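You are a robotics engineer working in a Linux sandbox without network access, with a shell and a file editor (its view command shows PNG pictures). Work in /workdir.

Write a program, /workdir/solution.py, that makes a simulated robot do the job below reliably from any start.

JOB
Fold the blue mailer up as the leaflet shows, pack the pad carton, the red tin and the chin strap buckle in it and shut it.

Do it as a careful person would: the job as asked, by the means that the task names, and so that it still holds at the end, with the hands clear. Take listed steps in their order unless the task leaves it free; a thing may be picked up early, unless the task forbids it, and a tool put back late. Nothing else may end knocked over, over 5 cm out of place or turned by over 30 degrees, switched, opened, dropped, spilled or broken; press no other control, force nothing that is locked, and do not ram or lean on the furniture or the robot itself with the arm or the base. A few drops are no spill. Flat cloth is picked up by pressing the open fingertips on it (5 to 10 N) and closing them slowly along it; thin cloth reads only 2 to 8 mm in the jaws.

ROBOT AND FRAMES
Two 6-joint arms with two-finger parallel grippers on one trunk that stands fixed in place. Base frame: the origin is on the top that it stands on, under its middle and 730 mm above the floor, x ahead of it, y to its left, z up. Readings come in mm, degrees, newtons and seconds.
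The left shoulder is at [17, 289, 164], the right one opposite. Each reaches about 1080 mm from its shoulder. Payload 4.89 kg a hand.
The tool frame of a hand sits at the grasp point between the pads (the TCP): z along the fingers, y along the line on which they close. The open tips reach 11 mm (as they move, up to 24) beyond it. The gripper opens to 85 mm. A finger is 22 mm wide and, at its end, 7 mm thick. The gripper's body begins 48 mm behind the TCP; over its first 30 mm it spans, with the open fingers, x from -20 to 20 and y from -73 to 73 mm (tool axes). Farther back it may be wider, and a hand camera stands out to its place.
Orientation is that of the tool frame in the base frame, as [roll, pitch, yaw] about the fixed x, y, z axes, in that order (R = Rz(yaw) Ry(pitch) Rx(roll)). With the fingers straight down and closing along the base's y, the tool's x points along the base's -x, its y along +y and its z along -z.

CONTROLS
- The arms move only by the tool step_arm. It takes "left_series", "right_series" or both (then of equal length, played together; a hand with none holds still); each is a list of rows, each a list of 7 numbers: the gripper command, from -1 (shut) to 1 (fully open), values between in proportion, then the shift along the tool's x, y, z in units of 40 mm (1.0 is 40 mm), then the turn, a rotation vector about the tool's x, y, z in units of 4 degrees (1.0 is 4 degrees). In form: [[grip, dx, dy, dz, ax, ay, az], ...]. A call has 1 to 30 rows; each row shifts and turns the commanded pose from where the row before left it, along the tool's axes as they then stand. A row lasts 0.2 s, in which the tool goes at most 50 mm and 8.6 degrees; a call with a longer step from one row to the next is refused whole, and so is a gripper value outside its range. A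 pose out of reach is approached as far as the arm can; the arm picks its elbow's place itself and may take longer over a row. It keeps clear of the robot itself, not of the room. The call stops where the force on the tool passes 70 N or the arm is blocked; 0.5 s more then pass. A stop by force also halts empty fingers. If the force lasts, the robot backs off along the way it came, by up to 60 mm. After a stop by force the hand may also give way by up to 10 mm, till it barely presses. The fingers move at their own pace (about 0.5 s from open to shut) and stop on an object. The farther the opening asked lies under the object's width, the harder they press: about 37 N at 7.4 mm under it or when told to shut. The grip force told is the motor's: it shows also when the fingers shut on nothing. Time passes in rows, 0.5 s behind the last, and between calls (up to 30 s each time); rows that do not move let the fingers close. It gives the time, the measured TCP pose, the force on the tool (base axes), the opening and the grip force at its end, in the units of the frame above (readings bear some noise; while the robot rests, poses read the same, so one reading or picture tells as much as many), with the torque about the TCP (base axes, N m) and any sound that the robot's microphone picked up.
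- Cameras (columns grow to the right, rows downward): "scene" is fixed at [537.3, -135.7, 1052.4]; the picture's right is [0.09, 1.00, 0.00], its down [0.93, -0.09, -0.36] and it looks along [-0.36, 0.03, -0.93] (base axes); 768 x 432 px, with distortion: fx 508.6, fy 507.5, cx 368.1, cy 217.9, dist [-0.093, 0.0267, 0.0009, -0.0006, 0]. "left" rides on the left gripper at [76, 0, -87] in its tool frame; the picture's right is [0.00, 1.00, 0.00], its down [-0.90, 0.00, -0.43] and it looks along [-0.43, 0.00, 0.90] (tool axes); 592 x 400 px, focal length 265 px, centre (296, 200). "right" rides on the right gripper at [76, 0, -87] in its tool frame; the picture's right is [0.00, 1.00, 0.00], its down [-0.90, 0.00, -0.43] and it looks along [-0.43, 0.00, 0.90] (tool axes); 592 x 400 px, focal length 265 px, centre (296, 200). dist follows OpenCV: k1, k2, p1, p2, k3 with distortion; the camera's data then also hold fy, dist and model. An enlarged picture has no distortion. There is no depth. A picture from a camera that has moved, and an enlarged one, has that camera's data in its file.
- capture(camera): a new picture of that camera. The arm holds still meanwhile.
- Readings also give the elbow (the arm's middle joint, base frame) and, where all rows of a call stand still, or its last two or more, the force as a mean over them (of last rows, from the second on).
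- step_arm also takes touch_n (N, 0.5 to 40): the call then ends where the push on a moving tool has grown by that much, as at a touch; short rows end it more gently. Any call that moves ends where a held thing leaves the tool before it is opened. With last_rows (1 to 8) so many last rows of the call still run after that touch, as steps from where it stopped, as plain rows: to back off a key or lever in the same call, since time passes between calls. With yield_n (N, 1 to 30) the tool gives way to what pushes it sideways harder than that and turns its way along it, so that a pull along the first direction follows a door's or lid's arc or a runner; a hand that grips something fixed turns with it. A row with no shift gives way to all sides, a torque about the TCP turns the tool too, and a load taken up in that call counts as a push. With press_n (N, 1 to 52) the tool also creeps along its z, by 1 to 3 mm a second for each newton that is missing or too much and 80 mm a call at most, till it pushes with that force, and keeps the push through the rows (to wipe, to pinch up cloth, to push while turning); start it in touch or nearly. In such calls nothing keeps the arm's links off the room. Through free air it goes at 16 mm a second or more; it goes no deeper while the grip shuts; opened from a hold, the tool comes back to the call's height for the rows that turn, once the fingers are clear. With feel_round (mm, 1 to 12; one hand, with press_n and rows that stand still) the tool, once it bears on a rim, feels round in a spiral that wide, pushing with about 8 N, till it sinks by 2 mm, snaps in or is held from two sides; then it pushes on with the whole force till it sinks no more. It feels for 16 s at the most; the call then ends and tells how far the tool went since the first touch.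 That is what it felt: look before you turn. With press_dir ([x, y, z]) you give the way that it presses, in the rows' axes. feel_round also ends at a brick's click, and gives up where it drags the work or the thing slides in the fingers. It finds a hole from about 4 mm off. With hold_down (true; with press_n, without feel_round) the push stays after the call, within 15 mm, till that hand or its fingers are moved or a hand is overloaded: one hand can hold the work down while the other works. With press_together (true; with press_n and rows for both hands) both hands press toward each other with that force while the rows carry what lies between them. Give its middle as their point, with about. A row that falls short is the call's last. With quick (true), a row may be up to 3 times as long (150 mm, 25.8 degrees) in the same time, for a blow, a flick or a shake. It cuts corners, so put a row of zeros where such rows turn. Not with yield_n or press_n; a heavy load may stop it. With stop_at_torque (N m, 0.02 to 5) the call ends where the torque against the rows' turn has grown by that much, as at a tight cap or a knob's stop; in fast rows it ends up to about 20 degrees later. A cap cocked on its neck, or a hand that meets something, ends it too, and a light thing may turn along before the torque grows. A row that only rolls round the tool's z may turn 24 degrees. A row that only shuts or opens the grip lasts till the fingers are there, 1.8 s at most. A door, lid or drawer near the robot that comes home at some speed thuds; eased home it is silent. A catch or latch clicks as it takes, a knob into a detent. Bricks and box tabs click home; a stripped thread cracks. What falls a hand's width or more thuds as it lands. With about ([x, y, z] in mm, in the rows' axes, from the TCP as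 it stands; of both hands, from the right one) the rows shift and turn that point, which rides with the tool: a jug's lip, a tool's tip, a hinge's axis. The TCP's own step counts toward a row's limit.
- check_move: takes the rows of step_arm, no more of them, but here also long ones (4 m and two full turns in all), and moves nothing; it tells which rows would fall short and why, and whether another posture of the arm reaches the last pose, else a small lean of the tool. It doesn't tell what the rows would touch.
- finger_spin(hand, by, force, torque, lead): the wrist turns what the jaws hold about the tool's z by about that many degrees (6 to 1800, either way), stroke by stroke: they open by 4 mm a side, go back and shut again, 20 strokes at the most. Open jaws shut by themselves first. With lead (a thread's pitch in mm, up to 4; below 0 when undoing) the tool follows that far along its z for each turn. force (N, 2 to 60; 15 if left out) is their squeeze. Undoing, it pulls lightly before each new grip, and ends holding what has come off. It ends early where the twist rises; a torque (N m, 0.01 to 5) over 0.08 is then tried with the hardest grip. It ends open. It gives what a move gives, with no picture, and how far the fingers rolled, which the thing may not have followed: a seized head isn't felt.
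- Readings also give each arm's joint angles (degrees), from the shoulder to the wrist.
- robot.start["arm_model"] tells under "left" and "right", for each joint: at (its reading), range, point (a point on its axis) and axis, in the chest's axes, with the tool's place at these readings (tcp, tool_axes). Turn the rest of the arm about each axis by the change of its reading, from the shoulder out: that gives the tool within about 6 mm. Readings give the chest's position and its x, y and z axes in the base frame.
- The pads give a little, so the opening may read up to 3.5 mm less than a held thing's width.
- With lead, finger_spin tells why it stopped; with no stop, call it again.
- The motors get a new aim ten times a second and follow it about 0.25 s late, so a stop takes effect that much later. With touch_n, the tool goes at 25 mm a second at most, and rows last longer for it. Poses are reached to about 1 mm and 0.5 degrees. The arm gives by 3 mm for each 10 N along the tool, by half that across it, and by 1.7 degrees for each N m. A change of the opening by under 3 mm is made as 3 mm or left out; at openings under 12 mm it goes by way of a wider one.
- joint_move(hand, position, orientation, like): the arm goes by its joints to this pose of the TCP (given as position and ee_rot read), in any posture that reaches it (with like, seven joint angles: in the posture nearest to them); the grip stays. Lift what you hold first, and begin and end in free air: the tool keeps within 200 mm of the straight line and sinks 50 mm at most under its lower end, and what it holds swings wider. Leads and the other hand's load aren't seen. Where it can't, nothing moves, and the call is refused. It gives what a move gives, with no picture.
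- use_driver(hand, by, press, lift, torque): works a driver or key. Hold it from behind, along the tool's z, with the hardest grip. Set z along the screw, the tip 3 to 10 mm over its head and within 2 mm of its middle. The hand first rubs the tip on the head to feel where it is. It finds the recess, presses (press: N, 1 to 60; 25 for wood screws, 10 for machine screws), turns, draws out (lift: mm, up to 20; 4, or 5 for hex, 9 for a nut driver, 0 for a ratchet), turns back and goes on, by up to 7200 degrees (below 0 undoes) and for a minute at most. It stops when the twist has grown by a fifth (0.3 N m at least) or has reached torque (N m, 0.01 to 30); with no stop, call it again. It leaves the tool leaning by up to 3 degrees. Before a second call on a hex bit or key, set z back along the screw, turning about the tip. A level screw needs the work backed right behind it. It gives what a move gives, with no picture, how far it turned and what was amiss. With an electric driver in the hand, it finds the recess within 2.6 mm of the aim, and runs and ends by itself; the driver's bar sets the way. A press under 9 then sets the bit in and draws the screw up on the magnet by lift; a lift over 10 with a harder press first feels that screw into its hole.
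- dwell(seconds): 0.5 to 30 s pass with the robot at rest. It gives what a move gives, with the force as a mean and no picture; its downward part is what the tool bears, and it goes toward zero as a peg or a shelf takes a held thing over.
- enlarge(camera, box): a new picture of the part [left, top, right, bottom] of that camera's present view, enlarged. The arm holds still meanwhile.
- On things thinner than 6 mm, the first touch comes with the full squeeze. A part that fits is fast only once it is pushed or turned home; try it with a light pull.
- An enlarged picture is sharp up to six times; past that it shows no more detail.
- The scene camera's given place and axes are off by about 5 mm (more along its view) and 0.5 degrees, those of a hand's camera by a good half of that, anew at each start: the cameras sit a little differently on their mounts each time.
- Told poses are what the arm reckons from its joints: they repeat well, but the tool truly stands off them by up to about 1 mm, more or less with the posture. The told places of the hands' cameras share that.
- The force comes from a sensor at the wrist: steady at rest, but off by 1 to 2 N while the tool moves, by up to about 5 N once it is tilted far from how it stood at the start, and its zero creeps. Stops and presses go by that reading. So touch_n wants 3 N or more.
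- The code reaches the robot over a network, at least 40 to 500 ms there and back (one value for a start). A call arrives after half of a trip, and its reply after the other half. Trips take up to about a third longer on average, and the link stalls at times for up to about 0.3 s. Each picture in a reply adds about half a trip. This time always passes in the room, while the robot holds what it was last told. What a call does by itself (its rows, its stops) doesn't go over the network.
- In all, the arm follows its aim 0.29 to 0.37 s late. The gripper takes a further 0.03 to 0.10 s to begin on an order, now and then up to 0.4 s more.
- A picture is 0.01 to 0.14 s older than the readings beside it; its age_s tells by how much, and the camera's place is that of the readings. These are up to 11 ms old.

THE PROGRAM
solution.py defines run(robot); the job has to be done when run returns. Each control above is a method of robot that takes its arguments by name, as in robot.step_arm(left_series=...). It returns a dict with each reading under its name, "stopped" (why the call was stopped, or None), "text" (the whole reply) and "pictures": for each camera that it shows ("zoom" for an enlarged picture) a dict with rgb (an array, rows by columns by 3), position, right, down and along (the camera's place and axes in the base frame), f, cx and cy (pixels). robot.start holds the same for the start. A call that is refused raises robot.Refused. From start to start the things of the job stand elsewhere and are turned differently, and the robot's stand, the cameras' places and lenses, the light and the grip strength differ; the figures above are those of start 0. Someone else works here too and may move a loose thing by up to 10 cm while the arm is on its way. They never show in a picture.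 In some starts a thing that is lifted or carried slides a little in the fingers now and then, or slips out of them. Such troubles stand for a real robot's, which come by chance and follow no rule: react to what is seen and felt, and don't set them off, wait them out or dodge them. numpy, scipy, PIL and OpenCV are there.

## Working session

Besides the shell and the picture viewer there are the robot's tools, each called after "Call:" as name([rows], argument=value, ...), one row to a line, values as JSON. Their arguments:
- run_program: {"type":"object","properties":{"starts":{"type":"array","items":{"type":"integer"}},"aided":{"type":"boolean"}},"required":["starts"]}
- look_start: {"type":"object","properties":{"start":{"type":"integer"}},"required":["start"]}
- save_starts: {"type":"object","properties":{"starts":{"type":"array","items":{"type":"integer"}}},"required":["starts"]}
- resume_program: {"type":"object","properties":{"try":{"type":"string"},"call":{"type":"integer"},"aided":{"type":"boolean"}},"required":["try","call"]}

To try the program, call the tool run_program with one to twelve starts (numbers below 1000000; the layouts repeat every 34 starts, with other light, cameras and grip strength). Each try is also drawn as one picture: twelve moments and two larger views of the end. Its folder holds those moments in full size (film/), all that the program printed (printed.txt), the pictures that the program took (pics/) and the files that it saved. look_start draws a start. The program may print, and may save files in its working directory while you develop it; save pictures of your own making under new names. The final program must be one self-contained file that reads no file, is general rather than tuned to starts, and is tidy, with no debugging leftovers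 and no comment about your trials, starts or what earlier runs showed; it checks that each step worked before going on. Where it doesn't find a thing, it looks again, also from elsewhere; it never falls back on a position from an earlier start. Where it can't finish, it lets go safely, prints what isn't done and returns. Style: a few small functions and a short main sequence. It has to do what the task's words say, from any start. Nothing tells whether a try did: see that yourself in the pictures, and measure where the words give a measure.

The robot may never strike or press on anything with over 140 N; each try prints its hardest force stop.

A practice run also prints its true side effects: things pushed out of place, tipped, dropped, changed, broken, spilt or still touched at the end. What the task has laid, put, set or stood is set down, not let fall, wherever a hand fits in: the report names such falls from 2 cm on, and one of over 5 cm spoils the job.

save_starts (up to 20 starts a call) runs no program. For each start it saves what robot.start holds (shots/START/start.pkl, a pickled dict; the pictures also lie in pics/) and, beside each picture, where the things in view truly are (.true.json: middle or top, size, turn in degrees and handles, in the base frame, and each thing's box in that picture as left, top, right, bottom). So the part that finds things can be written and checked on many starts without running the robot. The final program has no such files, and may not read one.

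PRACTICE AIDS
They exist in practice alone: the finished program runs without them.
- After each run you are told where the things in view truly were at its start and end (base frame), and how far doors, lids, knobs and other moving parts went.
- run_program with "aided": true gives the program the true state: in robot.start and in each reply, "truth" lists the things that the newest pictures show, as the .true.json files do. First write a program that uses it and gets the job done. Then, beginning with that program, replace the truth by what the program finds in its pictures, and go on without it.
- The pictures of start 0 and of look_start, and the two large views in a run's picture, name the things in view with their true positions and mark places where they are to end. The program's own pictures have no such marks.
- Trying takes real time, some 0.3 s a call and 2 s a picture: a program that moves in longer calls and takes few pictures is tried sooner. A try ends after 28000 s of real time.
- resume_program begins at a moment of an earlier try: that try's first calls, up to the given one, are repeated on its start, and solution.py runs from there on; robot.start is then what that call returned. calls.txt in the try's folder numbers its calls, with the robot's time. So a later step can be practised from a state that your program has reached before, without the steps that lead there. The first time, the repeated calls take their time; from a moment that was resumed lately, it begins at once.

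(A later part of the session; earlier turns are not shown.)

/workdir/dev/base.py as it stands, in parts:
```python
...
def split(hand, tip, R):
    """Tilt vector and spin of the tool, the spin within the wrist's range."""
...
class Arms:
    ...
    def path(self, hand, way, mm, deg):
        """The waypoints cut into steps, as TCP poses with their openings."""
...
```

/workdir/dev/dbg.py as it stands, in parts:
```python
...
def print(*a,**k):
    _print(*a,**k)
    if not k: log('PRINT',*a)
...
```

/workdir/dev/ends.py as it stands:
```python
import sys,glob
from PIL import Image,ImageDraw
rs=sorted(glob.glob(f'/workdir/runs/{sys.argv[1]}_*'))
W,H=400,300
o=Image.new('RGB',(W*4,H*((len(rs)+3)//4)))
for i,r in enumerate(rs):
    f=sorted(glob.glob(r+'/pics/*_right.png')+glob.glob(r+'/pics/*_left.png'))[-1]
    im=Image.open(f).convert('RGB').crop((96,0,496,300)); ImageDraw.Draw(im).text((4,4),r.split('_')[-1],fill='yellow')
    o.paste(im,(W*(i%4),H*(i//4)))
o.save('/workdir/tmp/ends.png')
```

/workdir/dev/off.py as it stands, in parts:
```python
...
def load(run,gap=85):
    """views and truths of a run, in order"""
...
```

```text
truly, at the start (base frame, mm): blue mailer middle [232.0, 57.0, 2.0], turned 78.0 degrees; pad carton middle [59.0, -234.0, 9.0], turned -86.0 degrees; blue mailer inside top [228.0, 58.0, 3.0], turned 78.0 degrees; red tin middle [330.0, 318.0, 9.0], turned 106.0 degrees; vice jaw middle [430.0, 552.0, 240.0], slid to -0.0 (shut 0.0, open 80.0); vice screw bar middle [430.0, 478.0, 216.0], turned to -0.0 degrees (shut 0.0, open 200.0); blue mailer front wall middle [318.0, 39.0, 2.0], turned to 0.0 degrees (shut 90.0, open 0.0); sanding block middle [760.0, 678.0, 185.0], turned -6.0 degrees; blue mailer right front ear middle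 [340.0, 152.0, 2.0], turned to -0.0 degrees (shut 90.0, open 0.0); blue mailer left front ear middle [293.0, -73.0, 2.0], turned to -0.0 degrees (shut 90.0, open 0.0); masking tape middle [665.0, 838.0, 183.0], turned -90.0 degrees; blue mailer right outer wall middle [258.0, 179.0, 2.0], turned to -0.0 degrees (shut 90.0, open 0.0); blue mailer right wall top middle [265.0, 214.0, 2.0], turned to 0.0 degrees (shut 90.0, open 0.0); blue mailer left outer wall middle [206.0, -65.0, 2.0], turned to -0.0 degrees (shut 90.0, open 0.0); blue mailer right inner wall middle [272.0, 247.0, 2.0], turned to 0.0 degrees (shut 90.0, open 0.0); blue mailer left wall top middle [199.0, -99.0, 2.0], turned to 0.0 degrees (shut 90.0, open 0.0)
truly, at the end (base frame, mm): blue mailer middle [308.0, -51.0, 2.0], turned -76.0 degrees; pad carton middle [320.0, -104.0, 12.0], turned 16.0 degrees; blue mailer inside top [312.0, -50.0, 3.0], turned -76.0 degrees; red tin middle [315.0, 8.0, 12.0], turned 56.0 degrees; chin strap buckle middle [296.0, -44.0, 11.0], turned 13.0 degrees; vice screw bar middle [430.0, 478.0, 216.0], turned to -0.0 degrees (shut 0.0, open 200.0); blue mailer right wall top middle [330.0, -138.0, 65.0], turned to 89.9 degrees (shut 90.0, open 0.0); blue mailer right outer wall middle [331.0, -142.0, 33.0], turned to 89.6 degrees (shut 90.0, open 0.0); blue mailer right lid wing middle [329.0, -130.0, 39.0], turned to 90.6 degrees (shut 90.0, open 0.0); blue mailer right inner wall middle [329.0, -135.0, 34.0], turned to 89.5 degrees (shut 90.0, open 0.0); blue mailer right front ear middle [299.0, -146.0, 32.0], turned to 89.5 degrees (shut 90.0, open 0.0); blue mailer lid middle [309.0, -51.0, 62.0], turned to 91.5 degrees (shut 90.0, open 0.0); blue mailer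 back wall middle [363.0, -37.0, 33.0], turned to 90.9 degrees (shut 90.0, open 0.0); blue mailer left wall top middle [286.0, 37.0, 65.0], turned to 88.4 degrees (shut 90.0, open 0.0); blue mailer tuck flap middle [256.0, -64.0, 32.0], turned to 88.1 degrees (shut 90.0, open 0.0); blue mailer front wall middle [253.0, -65.0, 33.0], turned to 89.3 degrees (shut 90.0, open 0.0)
truly, parts that move: vice jaw slides from 0 (shut) to 80 (open) mm: -0 at the start, -0 to -0 on the way, -0 at the end; vice screw bar turns from 0 (shut) to 200 (open) degrees: -0 at the start, -0 to -0 on the way, -0 at the end; blue mailer front wall turns from 90 (shut) to 0 (open) degrees: 0 at the start, 0 to 146.2 on the way, 89.3 at the end; blue mailer right front ear turns from 90 (shut) to 0 (open) degrees: -0 at the start, -27.1 to 144.6 on the way, 89.5 at the end; blue mailer left front ear turns from 90 (shut) to 0 (open) degrees: -0 at the start, -27.1 to 145.2 on the way, 89.5 at the end; blue mailer right outer wall turns from 90 (shut) to 0 (open) degrees: -0 at the start, -0 to 90.4 on the way, 89.6 at the end; blue mailer right wall top turns from 90 (shut) to 0 (open) degrees: 0 at the start, 0 to 98.8 on the way, 89.9 at the end; blue mailer left outer wall turns from 90 (shut) to 0 (open) degrees: -0 at the start, -0 to 90.4 on the way, 89.6 at the end
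The mailer is folded, packed and shut.

start 447: the program ran to its end; ended at 1056 s after 442 calls; force stops 0; side effects: none; picture: runs/083_start447/film.png
truly, at the start (base frame, mm): blue mailer middle [225.0, 10.0, 2.0], turned 103.0 degrees; pad carton middle [142.0, -269.0, 9.0], turned 165.0 degrees; blue mailer inside top [221.0, 9.0, 3.0], turned 103.0 degrees; red tin middle [64.0, 159.0, 9.0], turned 12.0 degrees; chin strap buckle middle [266.0, 283.0, 8.0], turned -141.0 degrees; vice screw bar middle [380.0, 528.0, 216.0], turned to -0.0 degrees (shut 0.0, open 200.0); blue mailer left front ear middle [336.0, -82.0, 2.0], turned to -0.0 degrees (shut 90.0, open 0.0); vice jaw middle [380.0, 603.0, 240.0], slid to -0.0 (shut 0.0, open 80.0); sanding block middle [710.0, 728.0, 185.0], turned -6.0 degrees; blue mailer front wall middle [311.0, 30.0, 2.0], turned to 0.0 degrees (shut 90.0, open 0.0); blue mailer left inner wall middle [269.0, -179.0, 2.0], turned to 0.0 degrees (shut 90.0, open 0.0); blue mailer left wall top middle [261.0, -145.0, 2.0], turned to 0.0 degrees (shut 90.0, open 0.0); blue mailer left outer wall middle [253.0, -112.0, 2.0], turned to -0.0 degrees (shut 90.0, open 0.0)
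truly, at the end (base frame, mm): blue mailer middle [260.0, -52.0, 2.0], turned -77.0 degrees; pad carton middle [274.0, -102.0, 12.0], turned 19.0 degrees; blue mailer inside top [264.0, -51.0, 3.0], turned -77.0 degrees; red tin middle [268.0, 10.0, 12.0], turned -159.0 degrees; chin strap buckle middle [248.0, -38.0, 11.0], turned 14.0 degrees; vice screw bar middle [380.0, 528.0, 216.0], turned to -0.0 degrees (shut 0.0, open 200.0); blue mailer right wall top middle [281.0, -139.0, 65.0], turned to 88.7 degrees (shut 90.0, open 0.0); vice jaw middle [380.0, 603.0, 240.0], slid to -0.0 (shut 0.0, open 80.0); blue mailer right outer wall middle [282.0, -143.0, 33.0], turned to 89.6 degrees (shut 90.0, open 0.0); blue mailer right lid wing middle [280.0, -131.0, 39.0], turned to 91.3 degrees (shut 90.0, open 0.0); blue mailer right inner wall middle [280.0, -136.0, 34.0], turned to 90.7 degrees (shut 90.0, open 0.0); blue mailer right front ear middle [250.0, -147.0, 32.0], turned to 89.5 degrees (shut 90.0, open 0.0); blue mailer lid middle [260.0, -52.0, 62.0], turned to 91.5 degrees (shut 90.0, open 0.0); blue mailer back wall middle [314.0, -39.0, 33.0], turned to 90.9 degrees (shut 90.0, open 0.0); blue mailer left wall top middle [239.0, 36.0, 65.0], turned to 89.8 degrees (shut 90.0, open 0.0); blue mailer tuck flap middle [208.0, -64.0, 32.0], turned to 88.1 degrees (shut 90.0, open 0.0)
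truly, parts that move: vice screw bar turns from 0 (shut) to 200 (open) degrees: -0 at the start, -0 to -0 on the way, -0 at the end; blue mailer left front ear turns from 90 (shut) to 0 (open) degrees: -0 at the start, -24.5 to 145.7 on the way, 89.5 at the end; vice jaw slides from 0 (shut) to 80 (open) mm: -0 at the start, -0 to -0 on the way, -0 at the end; blue mailer front wall turns from 90 (shut) to 0 (open) degrees: 0 at the start, 0 to 145.3 on the way, 89.4 at the end; blue mailer left inner wall turns from 90 (shut) to 0 (open) degrees: 0 at the start, 0 to 108.3 on the way, 89.5 at the end; blue mailer left wall top turns from 90 (shut) to 0 (open) degrees: 0 at the start, -0.7 to 99.6 on the way, 89.8 at the end; blue mailer left outer wall turns from 90 (shut) to 0 (open) degrees: -0 at the start, -0 to 90.4 on the way, 89.6 at the end; blue mailer right front ear turns from 90 (shut) to 0 (open) degrees: -0 at the start, -24.5 to 145 on the way, 89.5 at the end
The mailer is folded, packed and shut.

start 448: the program ran to its end; ended at 1031 s after 441 calls; force stops 0; side effects: none; picture: runs/083_start448/film.png
truly, at the start (base frame, mm): blue mailer middle [264.0, 57.0, 2.0], turned 92.0 degrees; pad carton middle [83.0, -261.0, 9.0], turned 36.0 degrees; blue mailer inside top [260.0, 57.0, 3.0], turned 92.0 degrees; vice screw bar middle [380.0, 528.0, 216.0], turned to -0.0 degrees (shut 0.0, open 200.0); vice jaw middle [380.0, 602.0, 240.0], slid to -0.0 (shut 0.0, open 80.0); sanding block middle [710.0, 728.0, 185.0], turned -6.0 degrees; blue mailer left front ear middle [354.0, -55.0, 2.0], turned to -0.0 degrees (shut 90.0, open 0.0); blue mailer front wall middle [352.0, 60.0, 2.0], turned to -0.0 degrees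 (shut 90.0, open 0.0); left finishing bench drawer middle [671.0, 796.0, 48.0], slid to 0.0 (shut 0.0, open 415.0); masking tape middle [615.0, 888.0, 183.0], turned -90.0 degrees; blue mailer left outer wall middle [268.0, -68.0, 2.0], turned to -0.0 degrees (shut 90.0, open 0.0); blue mailer right front ear middle [347.0, 175.0, 2.0], turned to -0.0 degrees (shut 90.0, open 0.0); blue mailer left wall top middle [269.0, -102.0, 2.0], turned to 0.0 degrees (shut 90.0, open 0.0); paint brush middle [870.0, 808.0, 177.0], turned -82.0 degrees; blue mailer left inner wall middle [270.0, -137.0, 2.0], turned to 0.0 degrees (shut 90.0, open 0.0); blue mailer right outer wall middle [260.0, 182.0, 2.0], turned to -0.0 degrees (shut 90.0, open 0.0)
truly, at the end (base frame, mm): blue mailer middle [263.0, -51.0, 2.0], turned -76.0 degrees; pad carton middle [274.0, -102.0, 12.0], turned -161.0 degrees; blue mailer inside top [267.0, -50.0, 3.0], turned -76.0 degrees; red tin middle [270.0, 8.0, 12.0], turned 165.0 degrees; chin strap buckle middle [252.0, -42.0, 11.0], turned -166.0 degrees; vice screw bar middle [380.0, 528.0, 216.0], turned to -0.0 degrees (shut 0.0, open 200.0); blue mailer right wall top middle [285.0, -139.0, 65.0], turned to 87.9 degrees (shut 90.0, open 0.0); vice jaw middle [380.0, 602.0, 240.0], slid to -0.0 (shut 0.0, open 80.0); blue mailer right outer wall middle [286.0, -142.0, 33.0], turned to 89.6 degrees (shut 90.0, open 0.0); blue mailer right lid wing middle [284.0, -130.0, 39.0], turned to 90.9 degrees (shut 90.0, open 0.0); blue mailer right inner wall middle [284.0, -135.0, 34.0], turned to 91.4 degrees (shut 90.0, open 0.0); blue mailer right front ear middle [254.0, -147.0, 32.0], turned to 89.5 degrees (shut 90.0, open 0.0); blue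 mailer lid middle [263.0, -51.0, 62.0], turned to 91.5 degrees (shut 90.0, open 0.0); blue mailer back wall middle [317.0, -38.0, 33.0], turned to 90.9 degrees (shut 90.0, open 0.0); blue mailer left wall top middle [240.0, 36.0, 65.0], turned to 88.3 degrees (shut 90.0, open 0.0); blue mailer tuck flap middle [211.0, -65.0, 32.0], turned to 88.1 degrees (shut 90.0, open 0.0)
truly, parts that move: vice screw bar turns from 0 (shut) to 200 (open) degrees: -0 at the start, -0 to -0 on the way, -0 at the end; vice jaw slides from 0 (shut) to 80 (open) mm: -0 at the start, -0 to -0 on the way, -0 at the end; blue mailer left front ear turns from 90 (shut) to 0 (open) degrees: -0 at the start, -25.3 to 145.3 on the way, 89.5 at the end; blue mailer front wall turns from 90 (shut) to 0 (open) degrees: -0 at the start, -0 to 145.6 on the way, 89.4 at the end; left finishing bench drawer slides from 0 (shut) to 415 (open) mm: 0 at the start, 0 to 0 on the way, 0 at the end; blue mailer left outer wall turns from 90 (shut) to 0 (open) degrees: -0 at the start, -0 to 90.4 on the way, 89.6 at the end; blue mailer right front ear turns from 90 (shut) to 0 (open) degrees: -0 at the start, -25.3 to 146.6 on the way, 89.5 at the end; blue mailer left wall top turns from 90 (shut) to 0 (open) degrees: 0 at the start, -0.7 to 99.5 on the way, 88.3 at the end
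The mailer is folded, packed and shut.

start 449: the program ran to its end; ended at 978 s after 408 calls; force stops 0; side effects: none; picture: runs/083_start449/film.png
truly, at the start (base frame, mm): blue mailer middle [163.0, -19.0, 2.0], turned 77.0 degrees; pad carton middle [116.0, -305.0, 9.0], turned 159.0 degrees; blue mailer inside top [159.0, -18.0, 3.0], turned 77.0 degrees; red tin middle [106.0, 224.0, 9.0], turned 50.0 degrees; chin strap buckle middle [332.0, 166.0, 8.0], turned 38.0 degrees; blue mailer right front ear middle [274.0, 73.0, 2.0], turned to -0.0 degrees (shut 90.0, open 0.0); vice jaw middle [380.0, 602.0, 240.0], slid to -0.0 (shut 0.0, open 80.0); blue mailer right inner wall middle [208.0, 170.0, 2.0], turned to 0.0 degrees (shut 90.0, open 0.0)
truly, at the end (base frame, mm): blue mailer middle [261.0, -51.0, 2.0], turned -76.0 degrees; pad carton middle [275.0, -102.0, 12.0], turned 18.0 degrees; blue mailer inside top [265.0, -50.0, 3.0], turned -76.0 degrees; red tin middle [266.0, 11.0, 12.0], turned -13.0 degrees; chin strap buckle middle [250.0, -41.0, 11.0], turned 15.0 degrees; vice screw bar middle [380.0, 528.0, 216.0], turned to -0.0 degrees (shut 0.0, open 200.0); blue mailer right wall top middle [282.0, -139.0, 65.0], turned to 87.7 degrees (shut 90.0, open 0.0); vice jaw middle [380.0, 602.0, 240.0], slid to -0.0 (shut 0.0, open 80.0); blue mailer right outer wall middle [283.0, -142.0, 33.0], turned to 89.6 degrees (shut 90.0, open 0.0); blue mailer right lid wing middle [281.0, -130.0, 39.0], turned to 90.6 degrees (shut 90.0, open 0.0); blue mailer right inner wall middle [281.0, -135.0, 34.0], turned to 91.6 degrees (shut 90.0, open 0.0); blue mailer right front ear middle [251.0, -146.0, 32.0],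 turned to 89.5 degrees (shut 90.0, open 0.0); blue mailer lid middle [261.0, -51.0, 62.0], turned to 91.5 degrees (shut 90.0, open 0.0); blue mailer back wall middle [315.0, -38.0, 33.0], turned to 90.9 degrees (shut 90.0, open 0.0); blue mailer left wall top middle [240.0, 37.0, 65.0], turned to 88.4 degrees (shut 90.0, open 0.0); blue mailer tuck flap middle [209.0, -64.0, 32.0], turned to 88.1 degrees (shut 90.0, open 0.0)
truly, parts that move: blue mailer right front ear turns from 90 (shut) to 0 (open) degrees: -0 at the start, -24.7 to 143.6 on the way, 89.5 at the end; vice jaw slides from 0 (shut) to 80 (open) mm: -0 at the start, -0 to -0 on the way, -0 at the end; blue mailer right inner wall turns from 90 (shut) to 0 (open) degrees: 0 at the start, 0 to 109.3 on the way, 91.6 at the end; blue mailer right wall top turns from 90 (shut) to 0 (open) degrees: 0 at the start, 0 to 98.7 on the way, 87.7 at the end; blue mailer right outer wall turns from 90 (shut) to 0 (open) degrees: -0 at the start, -0 to 90.4 on the way, 89.6 at the end; blue mailer right back ear turns from 90 (shut) to 0 (open) degrees: 0 at the start, -36.3 to 145.6 on the way, 89.5 at the end; blue mailer front wall turns from 90 (shut) to 0 (open) degrees: 0 at the start, 0 to 145.4 on the way, 89.3 at the end; blue mailer back wall turns from 90 (shut) to 0 (open) degrees: -0 at the start, -0.1 to 150.1 on the way, 90.9 at the end
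The mailer is folded, packed and shut.

start 450: the program ran to its end; ended at 1114 s after 463 calls; force stops 0; side effects: none; picture: runs/083_start450/film.png
truly, at the start (base frame, mm): blue mailer middle [234.0, -94.0, 2.0], turned 53.0 degrees; pad carton middle [316.0, -286.0, 9.0], turned 25.0 degrees; blue mailer inside top [231.0, -92.0, 3.0], turned 53.0 degrees; red tin middle [160.0, 318.0, 9.0], turned 46.0 degrees; chin strap buckle middle [163.0, 222.0, 8.0], turned -164.0 degrees; vice screw bar middle [430.0, 478.0, 216.0], turned to -0.0 degrees (shut 0.0, open 200.0); blue mailer right inner wall middle [350.0, 62.0, 2.0], turned to 0.0 degrees (shut 90.0, open 0.0); vice jaw middle [430.0, 553.0, 240.0], slid to -0.0 (shut 0.0, open 80.0); blue mailer front wall middle [305.0, -146.0, 2.0], turned to 0.0 degrees (shut 90.0, open 0.0); blue mailer right front ear middle [373.0, -53.0, 2.0], turned to -0.0 degrees (shut 90.0, open 0.0); blue mailer right wall top middle [330.0, 34.0, 2.0], turned to 0.0 degrees (shut 90.0, open 0.0); blue mailer left front ear middle [235.0, -238.0, 2.0], turned to -0.0 degrees (shut 90.0, open 0.0); blue mailer right outer wall middle [309.0, 6.0, 2.0], turned to -0.0 degrees (shut 90.0, open 0.0)
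truly, at the end (base frame, mm): blue mailer middle [310.0, -50.0, 2.0], turned -76.0 degrees; pad carton middle [327.0, -98.0, 12.0], turned -158.0 degrees; blue mailer inside top [314.0, -49.0, 3.0], turned -76.0 degrees; red tin middle [318.0, 11.0, 12.0], turned -121.0 degrees; chin strap buckle middle [298.0, -41.0, 11.0], turned 16.0 degrees; vice screw bar middle [430.0, 478.0, 216.0], turned to -0.0 degrees (shut 0.0, open 200.0); vice jaw middle [430.0, 553.0, 240.0], slid to -0.0 (shut 0.0, open 80.0); blue mailer right wall top middle [332.0, -138.0, 65.0], turned to 86.9 degrees (shut 90.0, open 0.0); blue mailer right outer wall middle [333.0, -141.0, 33.0], turned to 89.6 degrees (shut 90.0, open 0.0); blue mailer right lid wing middle [331.0, -129.0, 39.0], turned to 90.3 degrees (shut 90.0, open 0.0); blue mailer right inner wall middle [331.0, -134.0, 34.0], turned to 92.4 degrees (shut 90.0, open 0.0); blue mailer right front ear middle [301.0, -145.0, 32.0], turned to 89.5 degrees (shut 90.0, open 0.0); blue mailer lid middle [311.0, -50.0, 62.0], turned to 91.5 degrees (shut 90.0, open 0.0); blue mailer left wall top middle [289.0, 38.0, 64.0], turned to 91.4 degrees (shut 90.0, open 0.0); blue mailer back wall middle [365.0, -37.0, 33.0], turned to 90.9 degrees (shut 90.0, open 0.0); blue mailer tuck flap middle [258.0, -63.0, 32.0], turned to 88.1 degrees (shut 90.0, open 0.0)
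truly, parts that move: vice screw bar turns from 0 (shut) to 200 (open) degrees: -0 at the start, -0 to -0 on the way, -0 at the end; blue mailer right inner wall turns from 90 (shut) to 0 (open) degrees: 0 at the start, 0 to 109.5 on the way, 92.4 at the end; vice jaw slides from 0 (shut) to 80 (open) mm: -0 at the start, -0 to -0 on the way, -0 at the end; blue mailer front wall turns from 90 (shut) to 0 (open) degrees: 0 at the start, 0 to 146.1 on the way, 89.3 at the end; blue mailer right front ear turns from 90 (shut) to 0 (open) degrees: -0 at the start, -26.7 to 143.7 on the way, 89.5 at the end; blue mailer right wall top turns from 90 (shut) to 0 (open) degrees: 0 at the start, 0 to 99 on the way, 86.9 at the end; blue mailer left front ear turns from 90 (shut) to 0 (open) degrees: -0 at the start, -26.7 to 145.6 on the way, 89.5 at the end; blue mailer right outer wall turns from 90 (shut) to 0 (open) degrees: -0 at the start, -0 to 90.4 on the way, 89.6 at the end
The mailer is folded, packed and shut.

start 451: the program ran to its end; ended at 912 s after 396 calls; force stops 0; side effects: none; picture: runs/083_start451/film.png
truly, at the start (base frame, mm): blue mailer middle [260.0, -99.0, 2.0], turned 120.0 degrees; pad carton middle [329.0, -392.0, 9.0], turned 114.0 degrees; blue mailer inside top [257.0, -101.0, 3.0], turned 120.0 degrees; red tin middle [286.0, 184.0, 9.0], turned 63.0 degrees; chin strap buckle middle [66.0, 164.0, 8.0], turned -171.0 degrees; blue mailer left inner wall middle [356.0, -268.0, 2.0], turned to 0.0 degrees (shut 90.0, open 0.0); blue mailer left wall top middle [339.0, -238.0, 2.0], turned to 0.0 degrees (shut 90.0, open 0.0); blue mailer left front ear middle [392.0, -156.0, 2.0], turned to -0.0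 degrees (shut 90.0, open 0.0); blue mailer left outer wall middle [322.0, -208.0, 2.0], turned to -0.0 degrees (shut 90.0, open 0.0); blue mailer left back ear middle [242.0, -242.0, 2.0], turned to 0.0 degrees (shut 90.0, open 0.0); blue mailer front wall middle [336.0, -55.0, 2.0], turned to 0.0 degrees (shut 90.0, open 0.0); blue mailer right front ear middle [278.0, 44.0, 2.0], turned to -0.0 degrees (shut 90.0, open 0.0)
truly, at the end (base frame, mm): blue mailer middle [310.0, -51.0, 2.0], turned -76.0 degrees; pad carton middle [324.0, -102.0, 12.0], turned 19.0 degrees; blue mailer inside top [314.0, -50.0, 3.0], turned -76.0 degrees; red tin middle [316.0, 10.0, 12.0], turned -94.0 degrees; chin strap buckle middle [299.0, -43.0, 11.0], turned -164.0 degrees; blue mailer right wall top middle [332.0, -139.0, 65.0], turned to 87.7 degrees (shut 90.0, open 0.0); blue mailer right outer wall middle [333.0, -142.0, 33.0], turned to 89.6 degrees (shut 90.0, open 0.0); blue mailer right lid wing middle [331.0, -130.0, 39.0], turned to 90.9 degrees (shut 90.0, open 0.0); blue mailer right inner wall middle [331.0, -135.0, 34.0], turned to 91.7 degrees (shut 90.0, open 0.0); blue mailer right front ear middle [302.0, -146.0, 32.0], turned to 89.5 degrees (shut 90.0, open 0.0); blue mailer lid middle [311.0, -51.0, 62.0], turned to 91.5 degrees (shut 90.0, open 0.0); blue mailer back wall middle [365.0, -38.0, 33.0], turned to 90.9 degrees (shut 90.0, open 0.0); blue mailer left wall top middle [288.0, 36.0, 65.0], turned to 89.7 degrees (shut 90.0, open 0.0); blue mailer tuck flap middle [258.0, -64.0, 32.0], turned to 88.1 degrees (shut 90.0, open 0.0); blue mailer front wall middle [255.0, -65.0, 33.0], turned to 89.3 degrees (shut 90.0, open 0.0); blue mailer left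 outer wall middle [288.0, 39.0, 33.0], turned to 89.6 degrees (shut 90.0, open 0.0)
truly, parts that move: blue mailer left inner wall turns from 90 (shut) to 0 (open) degrees: 0 at the start, 0 to 109.3 on the way, 89.6 at the end; blue mailer left wall top turns from 90 (shut) to 0 (open) degrees: 0 at the start, -0.8 to 99.4 on the way, 89.7 at the end; blue mailer left front ear turns from 90 (shut) to 0 (open) degrees: -0 at the start, -22.3 to 143.9 on the way, 89.5 at the end; blue mailer left outer wall turns from 90 (shut) to 0 (open) degrees: -0 at the start, -0 to 90.4 on the way, 89.6 at the end; blue mailer left back ear turns from 90 (shut) to 0 (open) degrees: 0 at the start, -33.6 to 146 on the way, 89.5 at the end; blue mailer front wall turns from 90 (shut) to 0 (open) degrees: 0 at the start, 0 to 144.5 on the way, 89.3 at the end; blue mailer right front ear turns from 90 (shut) to 0 (open) degrees: -0 at the start, -22.3 to 146.5 on the way, 89.5 at the end; blue mailer right inner wall turns from 90 (shut) to 0 (open) degrees: 0 at the start, 0 to 109.6 on the way, 91.7 at the end
The mailer is folded, packed and shut.

start 452: the program ran to its end; ended at 988 s after 410 calls; force stops 0; side effects: none; picture: runs/083_start452/film.png
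truly, at the start (base frame, mm): blue mailer middle [255.0, -20.0, 2.0], turned 103.0 degrees; pad carton middle [239.0, -368.0, 9.0], turned 171.0 degrees; blue mailer inside top [251.0, -21.0, 3.0], turned 103.0 degrees; red tin middle [-3.0, 134.0, 9.0], turned 167.0 degrees; chin strap buckle middle [186.0, 249.0, 8.0], turned -175.0 degrees; vice screw bar middle [430.0, 428.0, 216.0], turned to -0.0 degrees (shut 0.0, open 200.0); blue mailer left front ear middle [366.0, -113.0, 2.0], turned to -0.0 degrees (shut 90.0, open 0.0); vice jaw middle [430.0, 502.0, 240.0], slid to -0.0 (shut 0.0, open 80.0); blue mailer left inner wall middle [299.0, -209.0, 2.0], turned to 0.0 degrees (shut 90.0, open 0.0); blue mailer left wall top middle [291.0, -176.0, 2.0], turned to 0.0 degrees (shut 90.0, open 0.0); blue mailer left outer wall middle [283.0, -142.0, 2.0], turned to -0.0 degrees (shut 90.0, open 0.0); blue mailer right front ear middle [314.0, 112.0, 2.0], turned to -0.0 degrees (shut 90.0, open 0.0); blue mailer front wall middle [341.0, 0.0, 2.0], turned to 0.0 degrees (shut 90.0, open 0.0); blue mailer left back ear middle [197.0, -151.0, 2.0], turned to 0.0 degrees (shut 90.0, open 0.0)
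truly, at the end (base frame, mm): blue mailer middle [308.0, -53.0, 2.0], turned -76.0 degrees; pad carton middle [318.0, -104.0, 12.0], turned 17.0 degrees; blue mailer inside top [312.0, -52.0, 3.0], turned -76.0 degrees; red tin middle [313.0, 7.0, 12.0], turned 33.0 degrees; chin strap buckle middle [298.0, -44.0, 11.0], turned 14.0 degrees; vice screw bar middle [430.0, 428.0, 216.0], turned to -0.0 degrees (shut 0.0, open 200.0); vice jaw middle [430.0, 502.0, 240.0], slid to -0.0 (shut 0.0, open 80.0); blue mailer right wall top middle [329.0, -141.0, 65.0], turned to 87.8 degrees (shut 90.0, open 0.0); blue mailer right outer wall middle [330.0, -144.0, 33.0], turned to 89.6 degrees (shut 90.0, open 0.0); blue mailer right lid wing middle [328.0, -132.0, 39.0], turned to 91.2 degrees (shut 90.0, open 0.0); blue mailer right inner wall middle [328.0, -137.0, 34.0], turned to 91.6 degrees (shut 90.0, open 0.0); blue mailer right front ear middle [298.0, -148.0, 32.0], turned to 89.5 degrees (shut 90.0, open 0.0); blue mailer lid middle [308.0, -53.0, 62.0], turned to 91.5 degrees (shut 90.0, open 0.0); blue mailer back wall middle [362.0, -40.0, 33.0], turned to 90.9 degrees (shut 90.0, open 0.0); blue mailer left wall top middle [287.0, 35.0, 65.0], turned to 87.5 degrees (shut 90.0, open 0.0); blue mailer tuck flap middle [256.0, -65.0, 32.0], turned to 88.1 degrees (shut 90.0, open 0.0)
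truly, parts that move: vice screw bar turns from 0 (shut) to 200 (open) degrees: -0 at the start, -0 to -0 on the way, -0 at the end; blue mailer left front ear turns from 90 (shut) to 0 (open) degrees: -0 at the start, -22.1 to 144.9 on the way, 89.5 at the end; vice jaw slides from 0 (shut) to 80 (open) mm: -0 at the start, -0 to -0 on the way, -0 at the end; blue mailer left inner wall turns from 90 (shut) to 0 (open) degrees: 0 at the start, 0 to 111 on the way, 91.8 at the end; blue mailer left wall top turns from 90 (shut) to 0 (open) degrees: 0 at the start, -0.8 to 99.5 on the way, 87.5 at the end; blue mailer left outer wall turns from 90 (shut) to 0 (open) degrees: -0 at the start, -0 to 90.4 on the way, 89.6 at the end; blue mailer right front ear turns from 90 (shut) to 0 (open) degrees: -0 at the start, -22.1 to 144.6 on the way, 89.5 at the end; blue mailer front wall turns from 90 (shut) to 0 (open) degrees: 0 at the start, 0 to 144.5 on the way, 89.3 at the end
The mailer is folded, packed and shut.

start 453: the program ran to its end; ended at 1188 s after 488 calls; force stops 0; side effects: none; picture: runs/083_start453/film.png
truly, at the start (base frame, mm): blue mailer middle [223.0, -59.0, 2.0], turned 55.0 degrees; pad carton middle [171.0, -344.0, 9.0], turned 164.0 degrees; blue mailer inside top [220.0, -57.0, 3.0], turned 55.0 degrees; red tin middle [260.0, 231.0, 9.0], turned 159.0 degrees; chin strap buckle middle [26.0, 236.0, 8.0], turned -45.0 degrees; blue mailer right inner wall middle [334.0, 101.0, 2.0], turned to 0.0 degrees (shut 90.0, open 0.0); blue mailer right wall top middle [314.0, 72.0, 2.0], turned to 0.0 degrees (shut 90.0, open 0.0); blue mailer right front ear middle [360.0, -14.0, 2.0], turned to -0.0 degrees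 (shut 90.0, open 0.0); blue mailer right outer wall middle [295.0, 44.0, 2.0], turned to -0.0 degrees (shut 90.0, open 0.0)
truly, at the end (base frame, mm): blue mailer middle [262.0, -51.0, 2.0], turned -76.0 degrees; pad carton middle [272.0, -102.0, 12.0], turned -163.0 degrees; blue mailer inside top [266.0, -50.0, 3.0], turned -76.0 degrees; red tin middle [269.0, 7.0, 12.0], turned -32.0 degrees; chin strap buckle middle [252.0, -41.0, 11.0], turned -166.0 degrees; blue mailer right wall top middle [284.0, -139.0, 65.0], turned to 87.2 degrees (shut 90.0, open 0.0); blue mailer right outer wall middle [285.0, -142.0, 33.0], turned to 89.6 degrees (shut 90.0, open 0.0); blue mailer right lid wing middle [283.0, -131.0, 39.0], turned to 89.8 degrees (shut 90.0, open 0.0); blue mailer right inner wall middle [283.0, -135.0, 34.0], turned to 92.2 degrees (shut 90.0, open 0.0); blue mailer right front ear middle [253.0, -146.0, 32.0], turned to 89.5 degrees (shut 90.0, open 0.0); blue mailer lid middle [263.0, -51.0, 62.0], turned to 91.5 degrees (shut 90.0, open 0.0); blue mailer back wall middle [316.0, -38.0, 33.0], turned to 90.9 degrees (shut 90.0, open 0.0); blue mailer left wall top middle [240.0, 36.0, 65.0], turned to 85.9 degrees (shut 90.0, open 0.0); blue mailer tuck flap middle [210.0, -64.0, 32.0], turned to 88.1 degrees (shut 90.0, open 0.0); blue mailer front wall middle [207.0, -65.0, 33.0], turned to 89.3 degrees (shut 90.0, open 0.0); blue mailer left outer wall middle [239.0, 40.0, 33.0], turned to 89.6 degrees (shut 90.0, open 0.0)
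truly, parts that move: blue mailer right inner wall turns from 90 (shut) to 0 (open) degrees: 0 at the start, 0 to 109.2 on the way, 92.2 at the end; blue mailer right wall top turns from 90 (shut) to 0 (open) degrees: 0 at the start, 0 to 98.7 on the way, 87.2 at the end; blue mailer right front ear turns from 90 (shut) to 0 (open) degrees: -0 at the start, -27.9 to 146.3 on the way, 89.5 at the end; blue mailer right outer wall turns from 90 (shut) to 0 (open) degrees: -0 at the start, -0 to 90.4 on the way, 89.6 at the end; blue mailer left front ear turns from 90 (shut) to 0 (open) degrees: -0 at the start, -27.9 to 145.3 on the way, 89.5 at the end; blue mailer right back ear turns from 90 (shut) to 0 (open) degrees: 0 at the start, -44.5 to 146.4 on the way, 89.5 at the end; blue mailer right lid wing turns from 90 (shut) to 0 (open) degrees: 0 at the start, -1.5 to 155.4 on the way, 89.8 at the end; blue mailer back wall turns from 90 (shut) to 0 (open) degrees: -0 at the start, -0 to 152.2 on the way, 90.9 at the end
Interrupted: a pose is out of reach
Interrupted: a pose is out of reach
The mailer is folded, packed and shut.

start 454: the program ran to its end; ended at 987 s after 414 calls; force stops 0; side effects: none; picture: runs/083_start454/film.png
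truly, at the start (base frame, mm): blue mailer middle [210.0, 54.0, 2.0], turned 118.0 degrees; pad carton middle [127.0, -238.0, 9.0], turned -128.0 degrees; blue mailer inside top [207.0, 52.0, 3.0], turned 118.0 degrees; red tin middle [213.0, 283.0, 9.0], turned 141.0 degrees; vice screw bar middle [380.0, 478.0, 216.0], turned to -0.0 degrees (shut 0.0, open 200.0); vice jaw middle [380.0, 552.0, 240.0], slid to -0.0 (shut 0.0, open 80.0); blue mailer right front ear middle [234.0, 196.0, 2.0], turned to -0.0 degrees (shut 90.0, open 0.0); blue mailer left front ear middle [340.0, -8.0, 2.0], turned to -0.0 degrees (shut 90.0, open 0.0); blue mailer right inner wall middle [120.0, 226.0, 2.0], turned to 0.0 degrees (shut 90.0, open 0.0); blue mailer right wall top middle [136.0, 196.0, 2.0], turned to 0.0 degrees (shut 90.0, open 0.0); blue mailer right outer wall middle [152.0, 165.0, 2.0], turned to -0.0 degrees (shut 90.0, open 0.0); blue mailer front wall middle [288.0, 95.0, 2.0], turned to 0.0 degrees (shut 90.0, open 0.0); blue mailer left wall top middle [284.0, -88.0, 2.0], turned to 0.0 degrees (shut 90.0, open 0.0); blue mailer left outer wall middle [268.0, -57.0, 2.0], turned to -0.0 degrees (shut 90.0, open 0.0); blue mailer left inner wall middle [300.0, -118.0, 2.0], turned to 0.0 degrees (shut 90.0, open 0.0); blue mailer right back ear middle [80.0, 116.0, 2.0], turned to 0.0 degrees (shut 90.0, open 0.0)
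truly, at the end (base frame, mm): blue mailer middle [260.0, -51.0, 2.0], turned -76.0 degrees; pad carton middle [275.0, -100.0, 12.0], turned 19.0 degrees; blue mailer inside top [264.0, -50.0, 3.0], turned -76.0 degrees; red tin middle [269.0, 7.0, 12.0], turned 54.0 degrees; chin strap buckle middle [251.0, -42.0, 11.0], turned -166.0 degrees; vice screw bar middle [380.0, 478.0, 216.0], turned to -0.0 degrees (shut 0.0, open 200.0); vice jaw middle [380.0, 552.0, 240.0], slid to -0.0 (shut 0.0, open 80.0); blue mailer right wall top middle [282.0, -138.0, 65.0], turned to 88.3 degrees (shut 90.0, open 0.0); blue mailer right outer wall middle [283.0, -142.0, 33.0], turned to 89.6 degrees (shut 90.0, open 0.0); blue mailer right lid wing middle [281.0, -130.0, 39.0], turned to 91.4 degrees (shut 90.0, open 0.0); blue mailer right inner wall middle [281.0, -135.0, 34.0], turned to 91.0 degrees (shut 90.0, open 0.0); blue mailer right front ear middle [251.0, -146.0, 32.0], turned to 89.5 degrees (shut 90.0, open 0.0); blue mailer lid middle [261.0, -51.0, 62.0], turned to 91.5 degrees (shut 90.0, open 0.0); blue mailer back wall middle [315.0, -37.0, 33.0], turned to 90.9 degrees (shut 90.0, open 0.0); blue mailer left wall top middle [239.0, 37.0, 65.0], turned to 88.3 degrees (shut 90.0, open 0.0); blue mailer tuck flap middle [208.0, -64.0, 32.0], turned to 88.1 degrees (shut 90.0, open 0.0)
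truly, parts that move: vice screw bar turns from 0 (shut) to 200 (open) degrees: -0 at the start, -0 to -0 on the way, -0 at the end; vice jaw slides from 0 (shut) to 80 (open) mm: -0 at the start, -0 to -0 on the way, -0 at the end; blue mailer right front ear turns from 90 (shut) to 0 (open) degrees: -0 at the start, -20.9 to 143.6 on the way, 89.5 at the end; blue mailer left front ear turns from 90 (shut) to 0 (open) degrees: -0 at the start, -20.9 to 145 on the way, 89.5 at the end; blue mailer right inner wall turns from 90 (shut) to 0 (open) degrees: 0 at the start, 0 to 109.5 on the way, 91 at the end; blue mailer right wall top turns from 90 (shut) to 0 (open) degrees: 0 at the start, 0 to 98.8 on the way, 88.3 at the end; blue mailer right outer wall turns from 90 (shut) to 0 (open) degrees: -0 at the start, -0 to 90.4 on the way, 89.6 at the end; blue mailer front wall turns from 90 (shut) to 0 (open) degrees: 0 at the start, 0 to 144 on the way, 89.4 at the end
The mailer is folded, packed and shut.
```

```bash
cd /workdir; python3 dev/ends.py 083; python3 -c "
from PIL import Image
im=Image.open('tmp/ends.png'); im.resize((1200,675)).save('tmp/ends.png')"; grep -E "hold|NOTE|PRINT|STOP|mv " runs/074_start419/log.txt | cut -c1-210 | head -24; python3 - <<'EOF'
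import json,glob,os
r='runs/083_start453'
calls=[l.split() for l in open(r+'/calls.txt') if l[0].isdigit()]
caps=[(int(c[0]),c[1]) for c in calls if c[3]=='capture']
fs=sorted(glob.glob(r+'/pics/*.json'))[3:]
for (n,t),f in zip(caps,fs):
    j=json.load(open(f)); p=j.get('position')
    if n<95: print(n,t,os.path.basename(f),[round(v) for v in p])
EOF
```

```text
hold red tin [260 232   0  20  15] 44 [255 280   0  20  15]
#39 LOOK r t=111 mv 0.9 0.55/282 err [-1.0 1.4] 0.2 | M[224.0 -59.0 2.0] 55.0 tilt 0 
#66 CHECK r t=178 mv 4.9 0.76/260 err [-0.6 1.3] -0.4 front=86:0.93:0.00 | M[222.0 -59.0 2.0] 54.0 tilt 0 F=86 lFE=-13 rFE=-13
#75 LOOK r t=203 mv 3.5 0.85/257 err [-0.8 0.9] 0.3 | M[273.0 -58.0 2.0] -72.0 tilt 0 F=86 lFE=-12 rFE=-12
#99 CHECK r t=285 mv 3.6 0.93/260 err [-0.1 1.2] -0.5 back=89:0.84:0.00 | M[271.0 -60.0 2.0] -72.0 tilt 0 B=89 F=80 rBE=-18 rFE=-12
#105 LOOK r t=298 mv 0.4 0.72/259 err [0.1 1.0] -0.5 | M[271.0 -60.0 2.0] -72.0 tilt 0 B=89 F=80 lBE=-18 lFE=-12
#127 CHECK r t=357 mv 0.6 0.95/265 err [-0.6 0.6] 0.4 front=75:0.89:0.00 back=78:0.95:0.05 fe=86:0.80:0.00 be=86:0.84:0.00 | M[272.0 -60.0 2.0] -73.0 tilt 0 B=78 F=75 rBE=85 rFE=86 rW=-1
#132 LOOK l t=370 mv 1.1 0.69/252 err [0.0 -0.1] 0.5 | M[272.0 -60.0 2.0] -73.0 tilt 0 B=78 F=75 rBE=85 rFE=86 rW=-1
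#154 CHECK l t=431 mv 1.7 0.87/268 err [-0.1 0.9] -0.3 front=76:0.78:0.00 back=79:0.81:0.29 fe=86:0.70:0.00 be=86:0.74:0.00 | M[273.0 -60.0 2.0] -72.0 tilt 0 B=79 F=76 lBE=85 lFE=85 rBE=85 rFE=86 rW=-1
#165 LOOK r t=462 mv 0.8 0.69/265 err [-0.7 1.0] -0.1 | M[274.0 -60.0 2.0] -72.0 tilt 0 B=78 F=86 lBE=85 lFE=85 rBE=84 rFE=85 rW=-1
#172 LOOK r t=478 mv 0.6 0.64/288 err [-0.3 0.7] -0.1 | M[274.0 -60.0 2.0] -72.0 tilt 0 B=89 F=86 lBE=85 lFE=85 lid=1 rFE=85 rW=1
  STOP 180 stopped in row 4 (right hand): the held thing left the tool; the commanded pose is now the measured one
#196 CHECK r t=536 mv 1.2 0.92/185 err [-0.5 0.8] -0.3 front=88:0.95:0.00 back=89:0.84:0.01 fe=90:1.00:0.00 be=90:1.00:0.01 o=90:1.00:0.00 r=90:1.00:0.10 i=90:1.00:0.00 | M[274.0 -61.0 2.0] -72.0 tilt 0 B=88 li
#207 LOOK l t=568 mv 1.6 0.80/209 err [-0.1 -0.5] -0.4 | M[274.0 -61.0 2.0] -72.0 tilt 0 B=88 F=89 lFE=85 rBE=90 rFE=90 rI=91 rO=90 rT=89
#230 CHECK l t=627 mv 1.3 0.90/115 err [-0.4 0.4] -0.2 front=90:1.00:0.00 back=90:0.98:0.02 fe=90:1.00:0.00 be=90:1.00:0.00 o=90:0.85:0.00 r=90:1.00:0.01 i=90:1.00:0.00 | M[274.0 -61.0 2.0] -72.0 tilt 0 B=89 lB
hold pad carton [ 169.  -344.     0.   434.5   35. ] 80 [ 275.  -320.     0.   464.5   35. ]
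  NOTE 239 right hand out of reach, approached as far as the arm can: row 2 (row 2: the arm would meet the robot's body; short by 11.0 mm and 0.0 degrees)
PRINT Interrupted: a pose is out of reach
#245 LOOK r t=666 mv 0.4 0.96/107 err [-0.8 0.3] -0.2 | M[274.0 -61.0 2.0] -72.0 tilt 0 B=89 lid=-1 rBE=90 rI=91 rO=90 rT=88 rW=1
hold pad carton [ 168. -342.    0.  433.   35.] 80 [ 255. -320.    0.  463.   35.]
hold pad carton [ 255.  -317.     0.    20.5   15. ] 48 None
#298 LOOK r t=799 mv 0.5 0.94/107 err [-0.4 0.5] -0.2 | M[274.0 -61.0 2.0] -72.0 tilt 0 lid=-1 rBE=90 rFE=90 rI=91 rO=90 rT=88 rW=1
hold red tin [255 280   0  20  15] 44 None
#320 LOOK l t=854 mv 0.6 0.91/117 err [0.0 0.5] -0.2 | M[274.0 -61.0 2.0] -72.0 tilt 0 B=89 lBE=90 lFE=90 lI=91 lO=90 lT=88 lid=-1 rT=88 rW=1
3 6.4 004_left.json [289, 52, 381]
5 10.3 006_left.json [233, 20, 282]
7 13.9 009_left.json [259, 97, 352]
9 17.4 011_left.json [501, 208, 403]
11 21.3 014_right.json [289, -132, 382]
13 25.2 016_right.json [233, -101, 283]
15 28.9 019_right.json [259, -177, 352]
17 32.3 021_right.json [502, -288, 404]
23 58.4 030_left.json [374, 277, 173]
32 73.3 041_left.json [373, 324, 175]
39 96.3 051_right.json [230, -139, 348]
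67 160.8 087_right.json [229, -139, 347]
76 184.3 098_right.json [243, -135, 348]
```

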